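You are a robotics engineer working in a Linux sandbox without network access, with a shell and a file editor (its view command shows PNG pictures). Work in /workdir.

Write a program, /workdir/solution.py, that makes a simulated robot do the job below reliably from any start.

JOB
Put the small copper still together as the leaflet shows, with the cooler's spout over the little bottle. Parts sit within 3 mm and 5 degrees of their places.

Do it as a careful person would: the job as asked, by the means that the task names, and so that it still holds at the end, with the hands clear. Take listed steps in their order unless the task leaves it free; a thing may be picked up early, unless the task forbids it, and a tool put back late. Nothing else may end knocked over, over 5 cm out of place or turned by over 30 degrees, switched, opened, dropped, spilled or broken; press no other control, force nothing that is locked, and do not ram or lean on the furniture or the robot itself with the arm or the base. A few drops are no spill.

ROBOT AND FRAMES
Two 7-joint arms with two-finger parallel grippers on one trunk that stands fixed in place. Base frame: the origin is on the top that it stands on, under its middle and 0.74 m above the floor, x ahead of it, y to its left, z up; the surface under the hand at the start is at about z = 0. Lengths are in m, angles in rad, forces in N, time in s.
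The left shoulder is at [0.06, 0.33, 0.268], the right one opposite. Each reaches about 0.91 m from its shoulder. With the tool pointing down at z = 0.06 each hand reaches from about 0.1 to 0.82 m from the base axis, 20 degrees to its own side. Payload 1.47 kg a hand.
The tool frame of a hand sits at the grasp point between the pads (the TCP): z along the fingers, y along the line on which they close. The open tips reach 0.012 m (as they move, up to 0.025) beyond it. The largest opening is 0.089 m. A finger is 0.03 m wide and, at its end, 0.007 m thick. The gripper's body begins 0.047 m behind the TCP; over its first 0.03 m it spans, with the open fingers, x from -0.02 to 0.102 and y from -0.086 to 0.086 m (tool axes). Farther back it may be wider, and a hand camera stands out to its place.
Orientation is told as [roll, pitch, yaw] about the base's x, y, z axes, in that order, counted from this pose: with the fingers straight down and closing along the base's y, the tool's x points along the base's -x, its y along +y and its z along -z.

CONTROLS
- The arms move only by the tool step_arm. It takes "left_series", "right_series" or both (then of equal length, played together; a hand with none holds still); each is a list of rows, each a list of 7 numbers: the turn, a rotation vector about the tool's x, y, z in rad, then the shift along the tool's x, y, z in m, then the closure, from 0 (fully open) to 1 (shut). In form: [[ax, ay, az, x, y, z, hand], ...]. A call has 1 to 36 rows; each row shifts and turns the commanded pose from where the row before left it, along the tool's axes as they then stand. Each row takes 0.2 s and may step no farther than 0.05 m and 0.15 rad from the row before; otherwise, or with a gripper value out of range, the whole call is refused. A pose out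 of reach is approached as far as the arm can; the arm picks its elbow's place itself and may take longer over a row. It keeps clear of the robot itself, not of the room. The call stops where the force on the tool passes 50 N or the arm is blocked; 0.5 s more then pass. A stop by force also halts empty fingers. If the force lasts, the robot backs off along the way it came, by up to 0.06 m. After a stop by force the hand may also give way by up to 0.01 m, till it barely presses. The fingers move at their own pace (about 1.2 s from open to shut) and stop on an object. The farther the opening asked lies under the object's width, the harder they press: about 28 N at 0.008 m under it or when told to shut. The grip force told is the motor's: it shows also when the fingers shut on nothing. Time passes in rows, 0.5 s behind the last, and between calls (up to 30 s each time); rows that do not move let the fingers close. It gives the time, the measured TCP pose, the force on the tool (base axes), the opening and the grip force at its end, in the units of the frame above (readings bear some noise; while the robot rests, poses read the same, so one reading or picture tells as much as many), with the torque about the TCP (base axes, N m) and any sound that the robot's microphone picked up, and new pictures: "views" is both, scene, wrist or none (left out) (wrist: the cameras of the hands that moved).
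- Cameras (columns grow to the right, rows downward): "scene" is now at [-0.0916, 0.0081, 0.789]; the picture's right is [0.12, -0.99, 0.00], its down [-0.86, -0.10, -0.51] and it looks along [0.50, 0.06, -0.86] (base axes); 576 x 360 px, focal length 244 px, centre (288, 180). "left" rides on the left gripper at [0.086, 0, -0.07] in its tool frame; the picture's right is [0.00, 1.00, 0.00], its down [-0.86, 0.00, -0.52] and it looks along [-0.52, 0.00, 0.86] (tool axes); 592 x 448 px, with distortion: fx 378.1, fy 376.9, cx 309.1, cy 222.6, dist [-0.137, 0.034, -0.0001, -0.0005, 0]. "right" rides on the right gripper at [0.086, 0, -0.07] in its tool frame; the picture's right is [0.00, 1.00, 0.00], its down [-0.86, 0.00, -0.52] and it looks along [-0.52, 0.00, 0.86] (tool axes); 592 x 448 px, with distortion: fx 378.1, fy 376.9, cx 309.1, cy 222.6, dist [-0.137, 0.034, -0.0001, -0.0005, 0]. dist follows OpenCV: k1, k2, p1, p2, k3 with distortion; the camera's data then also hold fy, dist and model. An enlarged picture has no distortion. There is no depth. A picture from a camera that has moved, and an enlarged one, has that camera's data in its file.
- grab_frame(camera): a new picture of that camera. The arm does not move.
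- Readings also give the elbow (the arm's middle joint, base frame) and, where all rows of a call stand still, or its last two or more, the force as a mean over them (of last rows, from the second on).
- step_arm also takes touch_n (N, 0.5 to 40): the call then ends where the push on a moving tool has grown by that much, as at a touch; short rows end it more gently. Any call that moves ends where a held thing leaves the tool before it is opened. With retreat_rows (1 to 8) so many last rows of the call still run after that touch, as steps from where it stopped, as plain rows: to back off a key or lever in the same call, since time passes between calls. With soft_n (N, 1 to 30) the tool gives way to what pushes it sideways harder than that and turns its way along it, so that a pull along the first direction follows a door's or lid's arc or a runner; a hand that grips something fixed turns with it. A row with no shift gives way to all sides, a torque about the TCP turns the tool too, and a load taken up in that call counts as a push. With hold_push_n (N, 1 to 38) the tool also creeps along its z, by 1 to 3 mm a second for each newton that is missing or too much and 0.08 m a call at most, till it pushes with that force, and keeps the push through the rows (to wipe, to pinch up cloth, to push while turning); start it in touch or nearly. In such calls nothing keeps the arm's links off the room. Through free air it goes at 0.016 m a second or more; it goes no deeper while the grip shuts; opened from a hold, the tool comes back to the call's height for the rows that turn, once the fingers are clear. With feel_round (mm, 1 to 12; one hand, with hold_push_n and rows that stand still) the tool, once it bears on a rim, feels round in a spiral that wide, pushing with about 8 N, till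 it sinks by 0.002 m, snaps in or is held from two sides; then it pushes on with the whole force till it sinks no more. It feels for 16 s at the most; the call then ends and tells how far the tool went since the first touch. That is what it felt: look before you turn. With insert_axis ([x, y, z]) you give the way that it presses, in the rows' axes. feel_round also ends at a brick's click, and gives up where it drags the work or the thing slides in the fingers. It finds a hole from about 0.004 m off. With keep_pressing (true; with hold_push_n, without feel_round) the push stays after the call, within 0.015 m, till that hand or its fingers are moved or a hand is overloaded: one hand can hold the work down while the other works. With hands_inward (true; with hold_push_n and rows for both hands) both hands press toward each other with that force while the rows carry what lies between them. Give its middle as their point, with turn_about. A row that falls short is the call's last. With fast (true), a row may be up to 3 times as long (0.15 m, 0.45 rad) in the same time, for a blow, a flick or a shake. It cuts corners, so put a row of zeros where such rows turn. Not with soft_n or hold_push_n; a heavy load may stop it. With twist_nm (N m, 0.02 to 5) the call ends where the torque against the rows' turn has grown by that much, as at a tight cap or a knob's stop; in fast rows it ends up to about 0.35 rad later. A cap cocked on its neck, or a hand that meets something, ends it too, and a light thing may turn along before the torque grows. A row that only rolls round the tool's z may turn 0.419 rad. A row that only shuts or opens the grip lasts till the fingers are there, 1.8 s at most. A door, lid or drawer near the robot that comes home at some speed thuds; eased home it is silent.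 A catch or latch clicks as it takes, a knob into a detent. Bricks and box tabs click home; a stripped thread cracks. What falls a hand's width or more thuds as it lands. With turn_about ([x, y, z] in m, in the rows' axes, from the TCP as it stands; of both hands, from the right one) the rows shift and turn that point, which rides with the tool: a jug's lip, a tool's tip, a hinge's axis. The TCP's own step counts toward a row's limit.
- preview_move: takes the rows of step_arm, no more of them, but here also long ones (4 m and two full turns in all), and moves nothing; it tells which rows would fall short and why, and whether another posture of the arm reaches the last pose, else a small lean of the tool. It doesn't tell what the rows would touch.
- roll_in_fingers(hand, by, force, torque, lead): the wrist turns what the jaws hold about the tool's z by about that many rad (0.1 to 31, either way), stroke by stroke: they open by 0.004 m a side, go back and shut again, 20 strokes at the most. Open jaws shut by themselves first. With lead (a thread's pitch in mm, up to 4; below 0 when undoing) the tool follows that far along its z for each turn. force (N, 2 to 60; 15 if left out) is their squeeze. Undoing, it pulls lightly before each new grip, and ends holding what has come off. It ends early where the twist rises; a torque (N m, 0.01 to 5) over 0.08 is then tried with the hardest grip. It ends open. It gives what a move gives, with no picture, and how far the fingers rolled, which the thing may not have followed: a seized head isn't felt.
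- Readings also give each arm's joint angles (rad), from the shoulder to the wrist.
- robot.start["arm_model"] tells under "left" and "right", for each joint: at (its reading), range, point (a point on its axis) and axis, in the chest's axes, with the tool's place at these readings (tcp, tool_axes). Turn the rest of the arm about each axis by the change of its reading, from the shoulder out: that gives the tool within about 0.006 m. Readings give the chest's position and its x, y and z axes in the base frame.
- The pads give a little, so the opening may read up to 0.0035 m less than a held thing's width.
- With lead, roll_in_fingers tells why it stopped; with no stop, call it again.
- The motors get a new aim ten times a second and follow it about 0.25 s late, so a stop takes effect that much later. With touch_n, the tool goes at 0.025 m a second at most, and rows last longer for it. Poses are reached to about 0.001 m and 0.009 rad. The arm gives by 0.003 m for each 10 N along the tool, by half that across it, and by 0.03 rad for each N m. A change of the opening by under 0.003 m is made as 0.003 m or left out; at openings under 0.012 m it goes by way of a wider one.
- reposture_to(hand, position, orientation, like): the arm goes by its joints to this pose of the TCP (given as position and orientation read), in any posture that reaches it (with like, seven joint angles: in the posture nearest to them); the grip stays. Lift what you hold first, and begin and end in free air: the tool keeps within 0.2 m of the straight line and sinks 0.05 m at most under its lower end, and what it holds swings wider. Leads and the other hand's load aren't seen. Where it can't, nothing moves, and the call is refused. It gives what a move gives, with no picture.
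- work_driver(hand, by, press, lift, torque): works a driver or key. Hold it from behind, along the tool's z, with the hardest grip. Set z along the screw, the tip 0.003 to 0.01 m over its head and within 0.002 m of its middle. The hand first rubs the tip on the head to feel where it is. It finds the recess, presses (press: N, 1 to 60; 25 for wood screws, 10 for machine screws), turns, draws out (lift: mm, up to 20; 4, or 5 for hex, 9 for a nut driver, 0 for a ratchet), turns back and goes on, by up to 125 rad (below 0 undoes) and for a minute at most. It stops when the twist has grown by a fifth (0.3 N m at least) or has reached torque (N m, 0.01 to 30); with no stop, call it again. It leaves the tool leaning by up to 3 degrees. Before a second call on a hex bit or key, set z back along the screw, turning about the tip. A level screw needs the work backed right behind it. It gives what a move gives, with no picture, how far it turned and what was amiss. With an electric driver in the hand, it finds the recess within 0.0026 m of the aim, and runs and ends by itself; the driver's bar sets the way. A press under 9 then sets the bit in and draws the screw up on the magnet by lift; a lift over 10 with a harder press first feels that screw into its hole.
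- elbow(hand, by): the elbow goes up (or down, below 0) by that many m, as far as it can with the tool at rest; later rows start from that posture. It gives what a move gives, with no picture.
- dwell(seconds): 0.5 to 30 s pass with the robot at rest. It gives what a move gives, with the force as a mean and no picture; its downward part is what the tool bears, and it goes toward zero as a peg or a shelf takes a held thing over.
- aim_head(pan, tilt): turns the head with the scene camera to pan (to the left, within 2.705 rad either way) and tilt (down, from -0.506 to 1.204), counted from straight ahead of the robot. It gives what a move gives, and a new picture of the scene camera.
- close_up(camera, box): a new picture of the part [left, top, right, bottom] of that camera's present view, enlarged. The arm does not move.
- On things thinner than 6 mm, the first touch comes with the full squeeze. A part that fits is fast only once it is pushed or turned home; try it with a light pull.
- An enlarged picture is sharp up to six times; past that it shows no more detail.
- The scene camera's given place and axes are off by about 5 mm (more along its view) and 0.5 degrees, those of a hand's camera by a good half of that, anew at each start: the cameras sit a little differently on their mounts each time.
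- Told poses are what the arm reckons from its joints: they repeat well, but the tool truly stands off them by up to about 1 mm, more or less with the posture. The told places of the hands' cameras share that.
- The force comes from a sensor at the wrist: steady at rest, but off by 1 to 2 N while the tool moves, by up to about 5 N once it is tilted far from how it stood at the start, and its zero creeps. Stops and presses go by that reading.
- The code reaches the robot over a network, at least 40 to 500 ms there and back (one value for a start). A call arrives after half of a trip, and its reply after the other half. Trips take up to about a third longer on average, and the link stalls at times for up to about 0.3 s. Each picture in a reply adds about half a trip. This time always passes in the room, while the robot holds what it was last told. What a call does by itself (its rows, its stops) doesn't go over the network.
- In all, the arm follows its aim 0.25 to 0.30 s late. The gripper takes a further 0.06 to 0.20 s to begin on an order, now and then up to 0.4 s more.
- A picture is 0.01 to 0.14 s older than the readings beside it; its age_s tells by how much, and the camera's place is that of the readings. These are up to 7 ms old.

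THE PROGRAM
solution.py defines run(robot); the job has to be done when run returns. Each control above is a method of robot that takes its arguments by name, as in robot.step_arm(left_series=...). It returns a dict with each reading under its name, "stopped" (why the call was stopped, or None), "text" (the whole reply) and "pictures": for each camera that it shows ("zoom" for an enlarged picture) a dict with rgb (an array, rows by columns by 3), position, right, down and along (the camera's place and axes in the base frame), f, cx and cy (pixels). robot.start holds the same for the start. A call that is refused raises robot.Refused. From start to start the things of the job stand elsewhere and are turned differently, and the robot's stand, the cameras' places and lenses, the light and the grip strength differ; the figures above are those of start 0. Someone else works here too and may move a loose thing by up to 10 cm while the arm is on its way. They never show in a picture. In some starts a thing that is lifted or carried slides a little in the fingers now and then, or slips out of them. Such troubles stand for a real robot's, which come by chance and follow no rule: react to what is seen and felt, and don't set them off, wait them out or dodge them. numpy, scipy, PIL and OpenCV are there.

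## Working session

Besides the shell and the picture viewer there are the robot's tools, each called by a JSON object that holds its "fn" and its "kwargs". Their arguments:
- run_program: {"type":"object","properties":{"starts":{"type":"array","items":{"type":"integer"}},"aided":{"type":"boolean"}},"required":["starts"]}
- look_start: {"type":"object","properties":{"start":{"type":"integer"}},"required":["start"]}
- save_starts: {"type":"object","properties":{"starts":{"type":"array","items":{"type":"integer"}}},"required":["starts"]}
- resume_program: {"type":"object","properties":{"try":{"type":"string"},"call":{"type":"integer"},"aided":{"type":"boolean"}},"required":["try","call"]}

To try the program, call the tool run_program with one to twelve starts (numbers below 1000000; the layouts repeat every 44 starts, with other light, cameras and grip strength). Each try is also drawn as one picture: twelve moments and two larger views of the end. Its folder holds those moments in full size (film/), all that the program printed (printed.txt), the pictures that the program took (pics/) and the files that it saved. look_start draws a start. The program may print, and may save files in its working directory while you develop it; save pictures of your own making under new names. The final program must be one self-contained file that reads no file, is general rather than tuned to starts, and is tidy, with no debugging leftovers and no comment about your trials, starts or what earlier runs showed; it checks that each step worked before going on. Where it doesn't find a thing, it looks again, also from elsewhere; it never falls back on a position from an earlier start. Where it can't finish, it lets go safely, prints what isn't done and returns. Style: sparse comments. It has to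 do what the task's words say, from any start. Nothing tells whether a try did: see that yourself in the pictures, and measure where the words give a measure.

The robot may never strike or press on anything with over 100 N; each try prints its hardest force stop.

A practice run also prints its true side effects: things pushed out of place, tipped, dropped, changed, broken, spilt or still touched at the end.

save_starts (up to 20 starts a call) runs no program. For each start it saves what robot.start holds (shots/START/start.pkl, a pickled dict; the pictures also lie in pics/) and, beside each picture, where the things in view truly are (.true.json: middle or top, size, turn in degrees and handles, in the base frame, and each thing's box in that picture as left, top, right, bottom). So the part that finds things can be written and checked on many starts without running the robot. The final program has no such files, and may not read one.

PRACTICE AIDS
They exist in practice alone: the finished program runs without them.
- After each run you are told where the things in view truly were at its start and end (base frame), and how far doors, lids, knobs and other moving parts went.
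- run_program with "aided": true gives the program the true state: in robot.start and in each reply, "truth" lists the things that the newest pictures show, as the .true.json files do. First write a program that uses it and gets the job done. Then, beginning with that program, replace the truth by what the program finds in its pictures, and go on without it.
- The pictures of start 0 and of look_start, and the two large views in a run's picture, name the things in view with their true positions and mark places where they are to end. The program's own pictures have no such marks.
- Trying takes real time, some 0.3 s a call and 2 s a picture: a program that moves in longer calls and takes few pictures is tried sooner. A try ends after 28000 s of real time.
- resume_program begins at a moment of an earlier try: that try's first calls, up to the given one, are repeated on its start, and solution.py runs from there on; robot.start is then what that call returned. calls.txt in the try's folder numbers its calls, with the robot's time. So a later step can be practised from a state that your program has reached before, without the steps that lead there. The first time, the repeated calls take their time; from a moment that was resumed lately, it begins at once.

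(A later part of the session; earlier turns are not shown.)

```bash
cd /workdir && cat dev/build.sh && wc -l src/*.py && grep -n "TOURS" -A8 src/i_job.py | head -40
```

```text
#!/bin/bash
# build.sh: dev/sol.py only; build.sh trace: also solution.py with instrumentation; build.sh final: plain solution.py
cd /workdir; cat src/*.py > dev/sol.py
[ "$1" = trace ] && cat dev/sol.py dev/tracing.py > solution.py
[ "$1" = final ] && cp dev/sol.py solution.py
true
   307 src/a_geometry.py
   130 src/b_models.py
   236 src/c_edges.py
   198 src/d_search.py
    78 src/e_arm.py
   110 src/f_rig.py
   294 src/g_world.py
   334 src/h_plan.py
   312 src/i_job.py
  1999 total
10:TOURS = ([(0.3, 0.3, 0.52, 1.57), (0.33, 0, 0.46, 3.0), (0.33, 0, 0.46, 1.57), (0.33, 0, 0.46, 0)],
11-         [(0.46, 0.3, 0.42, 2.8), (0.25, 0.35, 0.42, 0.3), (0.2, 0.08, 0.42, 1.0)],
12-         [(0.5, 0.08, 0.4, 1.3), (0.3, 0.42, 0.4, 3.6), (0.16, 0.15, 0.4, 0)])
13-
14-
15-class Stuck(Exception):
16-    pass
17-
18-
--
86:                views = [scene, *self.tour(TOURS[0])]
87-                if world.calibrate(views, self.rig.mount):
88-                    world.find_leaflet(scene)
89-                    return views
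90-        raise Stuck("the stand can't be found")
91-
92-    def take_stock(self):
93-        """Checks that things are where they were, and looks for the parts that are not."""
94:        world, tours = self.world, TOURS
95-        if world.stand is not None and world.stand_is_there(self.overview()):
96-            views = [self.scene]
97-        else:
98-            seated = [part for part in PARTS if world.misfit(part) < 2]
99:            views, tours = self.get_bearings(), ((), *TOURS[1:])
100-            world.poses.update({part: world.seat(part) for part in seated})
101-        if PIPE not in world.poses and not world.former[PIPE]:
102-            world.poses[PIPE] = world.board @ PIPE_IN_HOLDER
103-        for part in reversed(PARTS):
104-            if part in world.poses and not world.is_covered(part) and world.is_gone(part, self.scene):
105-                world.lose(part)
106-        for looks, bar in zip(tours, (1.2, 1.05, 0.9)):
107-            missing = [part for part in SEARCH_ORDER if part not in world.poses]
```

```bash
cd /workdir && cat src/i_job.py
```

```text
# ---------------------------------------------------------------- the job

PARKING = {hand: frame((0.28, 0.55 * side, 0.4), upright_tool(1.5 * side)) for hand, side in HANDS.items()}
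TRIES, NEARLY = 10, 0.75
SEARCH_ORDER = (BOTTLE, DRUM, BOILER, COLUMN, COOLER, HEAD, BURNER, PIPE)

# Rounds of looks for the left hand, mirrored for the right one: x and y looked at, distance and yaw.
TOURS = ([(0.3, 0.3, 0.52, 1.57), (0.33, 0, 0.46, 3.0), (0.33, 0, 0.46, 1.57), (0.33, 0, 0.46, 0)],
         [(0.46, 0.3, 0.42, 2.8), (0.25, 0.35, 0.42, 0.3), (0.2, 0.08, 0.42, 1.0)],
         [(0.5, 0.08, 0.4, 1.3), (0.3, 0.42, 0.4, 3.6), (0.16, 0.15, 0.4, 0)])


class Stuck(Exception):
    pass


class Job:
    def __init__(self, robot):
        self.rig, self.world = Rig(robot), World()
        self.planner = Planner(self.rig, self.world)
        self.scene = self.earlier = None
        self.tries = dict.fromkeys(PARTS, 0)

    def travel(self, hand, stops, part=None, grasp=None):
        """Goes to the first stop, in such a way that the arm can go on through the others."""
        rig = self.rig
        for path, *_ in islice(self.planner.routes(hand, rig.joints(hand), [rig.tool(hand), *stops], rig.width(hand),
                                                   part, grasp), 4):
            if rig.allows(hand, path):
                return rig.follow(hand, self.paced(np.array([rig.tool(hand), *path]), part, grasp)[1:])
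        return False

    @staticmethod
    def paced(path, part, grasp):
        """A part is carried slowly, and more so on its side, so that it wouldn't roll far if it fell."""
        if part is None:
            return path
        return halved(path if (path @ inverse(grasp) @ inverse(SEATS[part]))[:, 2, 2].min() > 0.85 else halved(path))

    def park(self, hand):
        """Takes a hand out of the way, bit by bit if there is no route. Its posture is reset only high above things."""
        rig, goal = self.rig, PARKING[hand]
        for _ in range(12):
            if apart(rig.tool(hand), goal)[0] < 0.02 or self.travel(hand, [goal]):
                break
            paths = self.planner.ways_out(hand, goal[:3, 3] + 0.05 * UP)
            if not any(rig.allows(hand, path) and rig.follow(hand, path, touch_n=8) for path in paths):
                break
        if rig.tool(hand)[2, 3] < goal[2, 3] - 0.02:
            raise Stuck("the %s arm has no safe way out" % hand)
        if np.abs(rig.joints(hand) - HOME).max() > 0.3:
            rig.reposture(hand, goal)

    def overview(self):
        for hand in HANDS:
            self.park(hand)
        self.scene = self.rig.look("scene", 244 * 1.8 / self.rig.robot.start["pictures"]["scene"]["f"])
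        return self.scene

    def scene_close_up(self, point, zoom):
        local = apply(inverse(self.scene.pose), point)
        return self.rig.look("scene", zoom, local[:2] / local[2])

    def look_from(self, hand, poses):
        views = [self.rig.look(hand) for pose in poses if self.travel(hand, [pose])]
        self.park(hand)
        return views

    def tour(self, looks):
        middle, views = self.world.board[1, 3], []
        for hand, side in HANDS.items():
            views += self.look_from(hand, [looking_at([x, side * y + middle * (1 - y / 0.45), 0.01], distance,
                                                      side * yaw, 0.25) for x, y, distance, yaw in looks])
        return views

    def get_bearings(self):
        """Finds the stand and the leaflet, and calibrates the cameras on the way. Returns the views that it took."""
        world = self.world
        for pan, tilt in ((0, 1.05), (0.15, 0.95), (-0.15, 1.15)):
            self.rig.call("aim_head", pan=pan, tilt=tilt)
            scene = self.overview()
            if world.find_stand(scene):
                world.find_leaflet(scene)
                views = [scene, *self.tour(TOURS[0])]
                if world.calibrate(views, self.rig.mount):
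                    world.find_leaflet(scene)
                    return views
        raise Stuck("the stand can't be found")

    def take_stock(self):
        """Checks that things are where they were, and looks for the parts that are not."""
        world, tours = self.world, TOURS
        if world.stand is not None and world.stand_is_there(self.overview()):
            views = [self.scene]
        else:
            seated = [part for part in PARTS if world.misfit(part) < 2]
            views, tours = self.get_bearings(), ((), *TOURS[1:])
            world.poses.update({part: world.seat(part) for part in seated})
        if PIPE not in world.poses and not world.former[PIPE]:
            world.poses[PIPE] = world.board @ PIPE_IN_HOLDER
        for part in reversed(PARTS):
            if part in world.poses and not world.is_covered(part) and world.is_gone(part, self.scene):
                world.lose(part)
        for looks, bar in zip(tours, (1.2, 1.05, 0.9)):
            missing = [part for part in SEARCH_ORDER if part not in world.poses]
            if missing:
                views += self.tour(looks)
                world.search(missing, views, changed_places(self.earlier or self.scene, self.scene, 3), bar)
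        if len(world.poses) == len(PARTS):
            self.earlier = self.scene

    def holds(self, transfer):
        return abs(self.rig.width(transfer.hand) - transfer.width) < 4 * MM

    def let_go(self, hand, opening):
        self.rig.grip(hand, opening)
        self.rig.slide(hand, backed(self.rig.tool(hand), STANDOFF), touch_n=12)

    def set_down(self, hand):
        """Lowers whatever the fingers hold till it rests."""
        self.rig.grip(hand, 0)
        if self.rig.width(hand) > 2 * MM:
            self.rig.sink(hand, self.rig.tool(hand), self.rig.tool(hand)[2, 3])

    def confirm(self, part, fresh, older=()):
        """Corrects a part's pose from views. If no fresh one shows it about there, it counts as lost."""
        world, before = self.world, self.world.poses[part]
        support = world.refine(part, [*fresh, *older], 2 * MM)
        gap = np.linalg.norm(apply(before - world.poses[part], part.shape.middle))
        angle = angle_between(before[:3, 2], world.poses[part][:3, 2])
        if support[:len(fresh)].max() > 0.23 and gap < 6 * MM and angle < 0.15:
            return True
        world.poses[part] = before
        world.lose(part)
        return False

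    def take(self, transfer, path):
        rig, part, hand = self.rig, transfer.part, transfer.hand
        rig.grip(hand, transfer.width + GAPE)
        if not (rig.follow(hand, path) and self.confirm(part, [rig.look(hand)], [self.scene])):
            return False
        pick = self.world.poses[part] @ transfer.grasp
        if not self.planner.has_room(transfer, pick):
            return False
        opening = self.planner.opening(transfer, pick)
        rig.grip(hand, opening)
        rig.slide(hand, backed(pick, STANDOFF - 0.01))
        if rig.slide(hand, pick, touch_n=5):
            rig.grip(hand, 0)
            if self.holds(transfer):
                return True
        self.let_go(hand, opening)
        return False

    def lower(self, hand, place):
        """Lowers the held part onto its place. Returns how far above that it came to rest, if it did."""
        rig, above = self.rig, shifted(place, 0.019 * UP)
        if rig.slide(hand, above, touch_n=5) and not rig.sink(hand, above, 0.025):
            return np.inf
        return rig.tool(hand)[2, 3] - place[2, 3]

    def carry(self, transfer, goal):
        """Takes the held part to just above a pose, by a second route if the arm falls short on the first."""
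        stops = self.planner.placing(transfer, goal)
        return any(self.holds(transfer) and self.travel(transfer.hand, stops, transfer.part, transfer.grasp)
                   for _ in range(2))

    def line_up(self, transfer, goal):
        """Looks how the part sits in the fingers above a pose, and makes up for it if it has slipped far.

        Returns the hand's view with the part masked, if all is well.
        """
        rig, part, hand = self.rig, transfer.part, transfer.hand
        for _ in range(3):
            if not self.holds(transfer) or abs(transfer.grasp[2, 1]) > 0.5:
                break
            tool = rig.tool(hand)
            views = [rig.look(hand), self.scene_close_up(apply(tool @ inverse(transfer.grasp), part.shape.middle), 5)]
            grasp, support = self.world.gauge(part, tool, transfer.grasp, views)
            if support < 0.24:
                break
            transfer.grasp = grasp
            if np.all(np.less(apart(tool, self.planner.placing(transfer, goal)[0]), (0.014, 0.2))):
                return views[0].masked((part.shape, tool @ inverse(grasp)))
            if not self.carry(transfer, goal):
                break
        return None

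    def seat(self, transfer):
        """Lowers the held part into its seat, with a new look at both before each try."""
        rig, part, hand = self.rig, transfer.part, transfer.hand
        for lenience in (0.4, 1, 1):
            view = self.line_up(transfer, transfer.goal)
            if not view:
                break
            aim = self.world.sight_seat(part, view, lenience)
            above, place, _ = self.planner.placing(
                transfer, frame(aim[:3, 3], (transfer.goal if part.round else aim)[:3, :3]))
            if not self.planner.has_room(transfer, place):
                break
            rig.slide(hand, above)
            if self.lower(hand, place) < 3 * MM:
                return True
            rig.slide(hand, above)
        return False

    def deposit(self, transfer, goal):
        """Sets the held part down on the table, from above a pose and as near to that as the hand has room for."""
        rig, hand = self.rig, transfer.hand
        if self.line_up(transfer, goal) and self.planner.has_room(transfer, goal @ transfer.grasp):
            rig.slide(hand, self.planner.placing(transfer, goal)[0], touch_n=5)
        self.set_down(hand)

    def take_back(self, transfer, origin):
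        """Returns a part to where it came from: as it stood there, or else as it now hangs in the fingers."""
        rig, hand = self.rig, transfer.hand
        rig.grip(hand, 0)
        transfer.width = max(rig.width(hand), 8 * MM)
        if self.carry(transfer, origin):
            self.deposit(transfer, origin)
        else:
            self.carry(transfer, frame(origin[:3, 3] + 0.03 * UP, (rig.tool(hand) @ inverse(transfer.grasp))[:3, :3]))
            self.set_down(hand)

    def put(self, transfer):
        """Takes the held part to its goal, or else back, and looks how it stands. Tells whether it got there."""
        rig, world, part, hand = self.rig, self.world, transfer.part, transfer.hand
        origin = world.lose(part)
        rig.slide(hand, shifted(rig.tool(hand), self.planner.raised(hand, part, origin)))
        arrived = self.carry(transfer, transfer.goal)
        if arrived and apart(transfer.goal, world.seat(part))[0] > 1 * MM:
            self.deposit(transfer, transfer.goal)
        elif not (arrived and self.seat(transfer)):
            arrived = False
            self.take_back(transfer, origin)
        world.poses[part] = rig.tool(hand) @ inverse(transfer.grasp)
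        if rig.width(hand) < 2 * MM:
            world.lose(part)
        self.let_go(hand, self.planner.opening(transfer, rig.tool(hand)))
        view = rig.look(hand)
        self.park(hand)
        if part in world.poses:
            self.confirm(part, [view, self.scene_close_up(apply(world.poses[part], part.shape.middle), 5)])
        return arrived and not NEARLY < world.misfit(part) < 3

    def advance(self, part):
        """Makes one transfer toward seating a part. A grasp that didn't work out is avoided next time."""
        plan = part in self.world.poses and self.planner.plan(part)
        if not plan:
            self.tries[part] += 2
            if part in self.world.poses:
                self.world.lose(part)
            return
        transfer, path = plan
        setbacks = self.planner.setbacks[transfer.part]
        setbacks.append((transfer.width, self.world.poses[transfer.part] @ transfer.grasp))
        if self.take(transfer, path) and self.put(transfer):
            setbacks.clear()

    def inspect(self):
        """Measures the still from three sides."""
        middle = apply(self.world.stand, 0.17 * UP)
        views = [self.scene_close_up(middle, 3)]
        for hand, side in HANDS.items():
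            views += self.look_from(hand, [looking_at(middle, 0.36, 4.4 * side, -0.15)])
        for part in PARTS:
            if self.world.misfit(part) < 3 and not (part in (BURNER, DRUM) and self.world.is_covered(part)):
                self.world.refine(part, views, 1.5 * MM)

    def undone(self):
        """The parts not in place. One that is nearly too far off and still on top counts as such for a few tries."""
        misfits = [self.world.misfit(part) for part in PARTS]
        return [part for i, part in enumerate(PARTS)
                if misfits[i] > (NEARLY if self.tries[part] < 3 and min(misfits[i + 1:] + [np.inf]) > 2 else 1)]

    def assemble(self):
        while True:
            self.take_stock()
            if all(self.world.misfit(part) < 2 for part in self.undone()[:1]):
                self.inspect()
            if not self.undone():
                return
            part = self.undone()[0]
            self.tries[part] += 1
            if self.tries[part] > TRIES:
                raise Stuck("the %s won't go into place" % part.name)
            try:
                self.advance(part)
            except self.rig.robot.Refused:
                self.withdraw()

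    def withdraw(self):
        """Sets down what the hands hold, and takes them out of the way."""
        for hand in HANDS:
            with suppress(Stuck, self.rig.robot.Refused):
                if self.rig.closure[hand] == 1:
                    self.set_down(hand)
                    self.let_go(hand, self.rig.width(hand) + 2 * GAPE)
                self.park(hand)


def run(robot):
    job = Job(robot)
    try:
        job.assemble()
        print("The still is assembled.")
    except (Stuck, robot.Refused) as reason:
        print("Stopped: %s. Not in place: %s." % (reason, ", ".join(part.name for part in job.undone())))
    finally:
        job.withdraw()
```

```bash
cd /workdir && sed -i 's/(0.16, 0.15, 0.4, 0)\])/(0.16, 0.17, 0.4, 2.3)])/' src/i_job.py && sed -n 10,12p src/i_job.py && cat dev/resume.txt; bash dev/build.sh trace && python3 -c "import ast;ast.parse(open('solution.py').read())" && cat dev/tracing.py | head -150
```

```text
TOURS = ([(0.3, 0.3, 0.52, 1.57), (0.33, 0, 0.46, 3.0), (0.33, 0, 0.46, 1.57), (0.33, 0, 0.46, 0)],
         [(0.46, 0.3, 0.42, 2.8), (0.25, 0.35, 0.42, 0.3), (0.2, 0.08, 0.42, 1.0)],
         [(0.5, 0.08, 0.4, 1.3), (0.3, 0.42, 0.4, 3.6), (0.16, 0.17, 0.4, 2.3)])
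0


# ================= dev instrumentation
import time as _time, pickle as _pickle, traceback as _tb
np.set_printoptions(precision=1, suppress=True, linewidth=200)
_NAMES={'spirit burner':BURNER,'fire drum':DRUM,'copper boiler':BOILER,'brass lavender column':COLUMN,'copper onion head':HEAD,'little bottle':BOTTLE,'copper cooler':COOLER,'swan neck pipe':PIPE}
class _S: log=None; t0=_time.time(); job=None; truth={}; views=[]; depth=0; calls=0
def _log(*a):
    print('%4.0f %3d'%(_time.time()-_S.t0,_S.calls),*a,file=_S.log,flush=True)
def _p(T): return '(%.1f %.1f %.1f) tilt %.1f to %.0f'%(*T[:3,3]*1e3,np.degrees(angle_between(T[:3,2],UP)),np.degrees(heading(T[:3,2])))
def _t(T): return '(%.0f %.0f %.0f) lean %.0f to %.0f cam %.0f'%(*T[:3,3]*1e3,np.degrees(angle_between(T[:3,2],-UP)),np.degrees(heading(-T[:3,2])),np.degrees(heading(T[:3,0])))
def _d(a,b): return '%s mm %s deg'%((b[:3,3]-a[:3,3])*1e3,np.degrees(rotvec(b[:3,:3]@a[:3,:3].T)))
def _tr(part,pose):
    for n,p in _NAMES.items():
        if p is part and n in _S.truth:
            t=_S.truth[n]; return ' |err %s tilt %s yaw %s'%((apply(pose,part.shape.middle-[0.0021*(part is PIPE),0,0])-t['centre'])*1e3,t.get('tilt'),t.get('yaw'))
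    return ''
def _wrap(cls,name):
    def deco(f):
        orig=getattr(cls,name); setattr(cls,name,lambda *a,**k:f(orig,*a,**k))
    return deco
@_wrap(Rig,'call')
def _(o,s,control,**k):
    r=o(s,control,**k); _S.calls+=1
    if r.get('truth'): _S.truth.update({t['name']:t for t in r['truth']} if isinstance(r['truth'],list) else r['truth'])
    if r.get('stopped'): _log('      STOP',control,r['stopped'][:130].replace('the force on the tool changed by as much as was asked','TOUCH').split('; the commanded')[0])
    for line in r['text'].split('\n'):
        if any(w in line.lower() for w in ('sound','thud','heard','fell short','falls short')): _log('      NOTE',line[:200])
    return r
@_wrap(Rig,'allows')
def _(o,s,h,path):
    rows=s.rows(h,path[np.unique(np.linspace(0,len(path)-1,36).astype(int))])
    try: text=s.robot.preview_move(**{h+'_series':rows})['text']
    except s.robot.Refused as e: text='REFUSED '+str(e)
    r='every row is in reach' in text
    if not r:
        import re
        m=re.search(r'row (\d+)',text); at=path[np.unique(np.linspace(0,len(path)-1,36).astype(int))][min(int(m.group(1)),len(rows))-1] if m else path[-1]
        _log('    preview refused',h[0],'at',_t(at),'of',len(rows),re.sub(r'(\d+, )+','..',' '.join(text.split()))[:230])
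    return r
@_wrap(Rig,'follow')
def _(o,s,h,path,**k):
    t=s.arms[h].follow(path,s.joints(h)); r=o(s,h,path,**k)
    if r and len(path)>5:
        a=s.arms[h]; e=np.array(s.state[h+'_elbow']); room=_S.job.planner.arm_gap(h,s.joints(h)[None],_S.job.world.things()[2:])
        miss=-1 if t is None else np.linalg.norm(apply(a.links(t[-1])[2],a.points[3])-e)
        if not 0<=miss<0.02 or room[0]<0.02: _log('    ELBOW miss %.0f room %.0f'%(miss*1e3,room[0]*1e3),e*1e3,s.joints(h))
    _log('    go',h[0],len(path),k or '',_t(path[-1]),'off',_d(path[-1],s.tool(h)),'F',s.force(h),'w%.1f'%(s.width(h)*1e3),'' if r else 'SHORT')
    return r
@_wrap(Rig,'grip')
def _(o,s,h,w):
    o(s,h,w); _log('    grip',h[0],'%.0f ->%.1f'%(w*1e3,s.width(h)*1e3),'F',s.force(h))
@_wrap(Rig,'reposture')
def _(o,s,h,g):
    _log('    reposture' if apart(s.tool(h),g)[0]<0.03 else '    REPOSTURE',h,s.joints(h)); o(s,h,g)
@_wrap(Rig,'look')
def _(o,s,*a):
    v=o(s,*a); v.picture['n']=len(_S.views); w=_S.job.world
    _S.views.append(dict(cam=v.camera,board=w.board,pic=dict(v.picture,rgb=cv2.imencode('.png',v.picture['rgb'])[1]),s={k:x for k,x in s.state.items() if k not in('pictures','truth','text')},truth=dict(_S.truth),
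                         poses={p.name:x for p,x in w.poses.items()},stand=w.stand,mount=dict(s.mount),fits=[],call=_S.calls))
    return v
@_wrap(World,'calibrate')
def _(o,s,views,mount):
    r=o(s,views,mount); _log('calibrate',r,len(views),_p(s.stand),_d(s.stand,s.board),*['%s %s'%(c,_d(np.eye(4),m[1])) for c,m in mount.items()],mount['left'][0]*1e3); return r
@_wrap(World,'search')
def _(o,s,parts,views,*a):
    _log('search',[p.name for p in parts],'views',[v.picture['n'] for v in views]); _S.depth+=1; o(s,parts,views,*a); _S.depth-=1
    for p in parts: _log('  found',p.name,*((_p(s.poses[p]),'score %.2f'%likeness(p,p.shape,s.poses[p][None],views,1)[0][0],_tr(p,s.poses[p])) if p in s.poses else ['NOT']))
@_wrap(World,'is_gone')
def _(o,s,part,view):
    r=o(s,part,view); (a,),(b,)=likeness(part,part.shape,s.poses[part][None],[view],2,s.in_front(part))
    _S.matches.append('%s %.2f%s'%(part.name[:4],a*(1+.25/b) if b>.4 else 1,' GONE' if r else '')); return r
@_wrap(World,'refine')
def _(o,s,part,views,slack):
    b=s.poses[part]; r=o(s,part,views,slack)
    if not _S.depth:
        n=views[0].picture['n']
        for v in views: _S.views[v.picture['n']]['fits'].append(('refine',part.name,b,s.poses[part],r))
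        _log('  refine #%d'%n,part.name,'sup',*['%.2f'%x for x in r],_p(s.poses[part]),'moved',_d(b,s.poses[part]),_tr(part,s.poses[part]))
    return r
@_wrap(World,'gauge')
def _(o,s,part,tool,grasp,views):
    g,r=o(s,part,tool,grasp,views); n=views[0].picture['n']; a,b=tool@inverse(grasp),tool@inverse(g)
    for v in views: _S.views[v.picture['n']]['fits'].append(('gauge',part.name,a,b,r))
    _log('  gauge #%d'%n,part.name,'sup %.2f'%r,'in tool',_d(inverse(grasp),inverse(g)),_tr(part,b)); return g,r
@_wrap(World,'sight_seat')
def _(o,s,part,view,*a):
    r=o(s,part,view,*a); _log('  seat',_d(s.seat(part),r)); return r
@_wrap(Planner,'plan')
def _(o,s,part):
    t=_time.time(); r=o(s,part); tr=r and r[0]
    _log('PLAN',part.name,'%.0fs'%(_time.time()-t),tr and '%s w%.0f c%.1f pick %s place %s%s'%(tr.hand[0],tr.width*1e3,tr.cost,_t(s.world.poses[tr.part]@tr.grasp),_t(tr.goal@tr.grasp),'' if apart(tr.goal,s.world.seat(part))[0]<1e-3 else ' STAGING '+tr.part.name)); return r
@_wrap(World,'stand_is_there')
def _(o,s,v):
    r=o(s,v)
    p,sup=fit_pose(STAND,s.stand,[v],[2*MM,2*MM,0,0,0,0.01],[6*MM,3*MM],s.in_front(None)[1:]); _S.matches.append('STAND%s %.2f %.1f'%('' if r else ' MOVED',sup[0],apart(p,s.stand)[0]*1e3)); return r
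@_wrap(Job,'inspect')
def _(o,s):
    _log('INSPECT'); o(s); _log('MISFITS',*['%.2f'%s.world.misfit(p) for p in PARTS])
@_wrap(Job,'travel')
def _(o,s,h,*a):
    r=o(s,h,*a)
    if not r: _log('  TRAVEL FAILED',h,_t(a[0][0]),s.rig.joints(h))
    return r
@_wrap(Job,'take_stock')
def _(o,s):
    _S.matches=[]; o(s); _log('stock',*_S.matches,'| undone',len(s.undone()))
@_wrap(Job,'lower')
def _(o,s,h,place,*a):
    r=o(s,h,place,*a); _log('  lower %.1f'%(r*1e3),_d(place,s.rig.tool(h)),'F',s.rig.force(h)); return r
@_wrap(Job,'put')
def _(o,s,tr):
    r=o(s,tr); p=tr.part
    _log('PUT',p.name,r,'misfit %.2f'%s.world.misfit(p),_d(s.world.seat(p),s.world.poses[p]) if p in s.world.poses else 'lost'); return r
@_wrap(Job,'__init__')
def _(o,s,robot):
    now=robot.start
    if 'arm_model' not in now or len(now['pictures'])<3 or now['t']>1:
        import os,re
        robot.start=_pickle.load(open('/workdir/shots/%s/start.pkl'%open('/workdir/dev/resume.txt').read().strip(),'rb'))
    o(s,robot); _S.job=s; s.rig.state.update(now)
_run=run
def run(robot):
    _S.log=open('log.txt','w'); _S.t0=_time.time(); _S.views=[]; _S.calls=0; _S.truth={}
    try: _run(robot)
    except BaseException: _log(_tb.format_exc()); print('CRASH',_tb.format_exc()[-400:])
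    finally: _pickle.dump(_S.views,open('views.pkl','wb')); _log('end t',_S.job.rig.state['t'])
```

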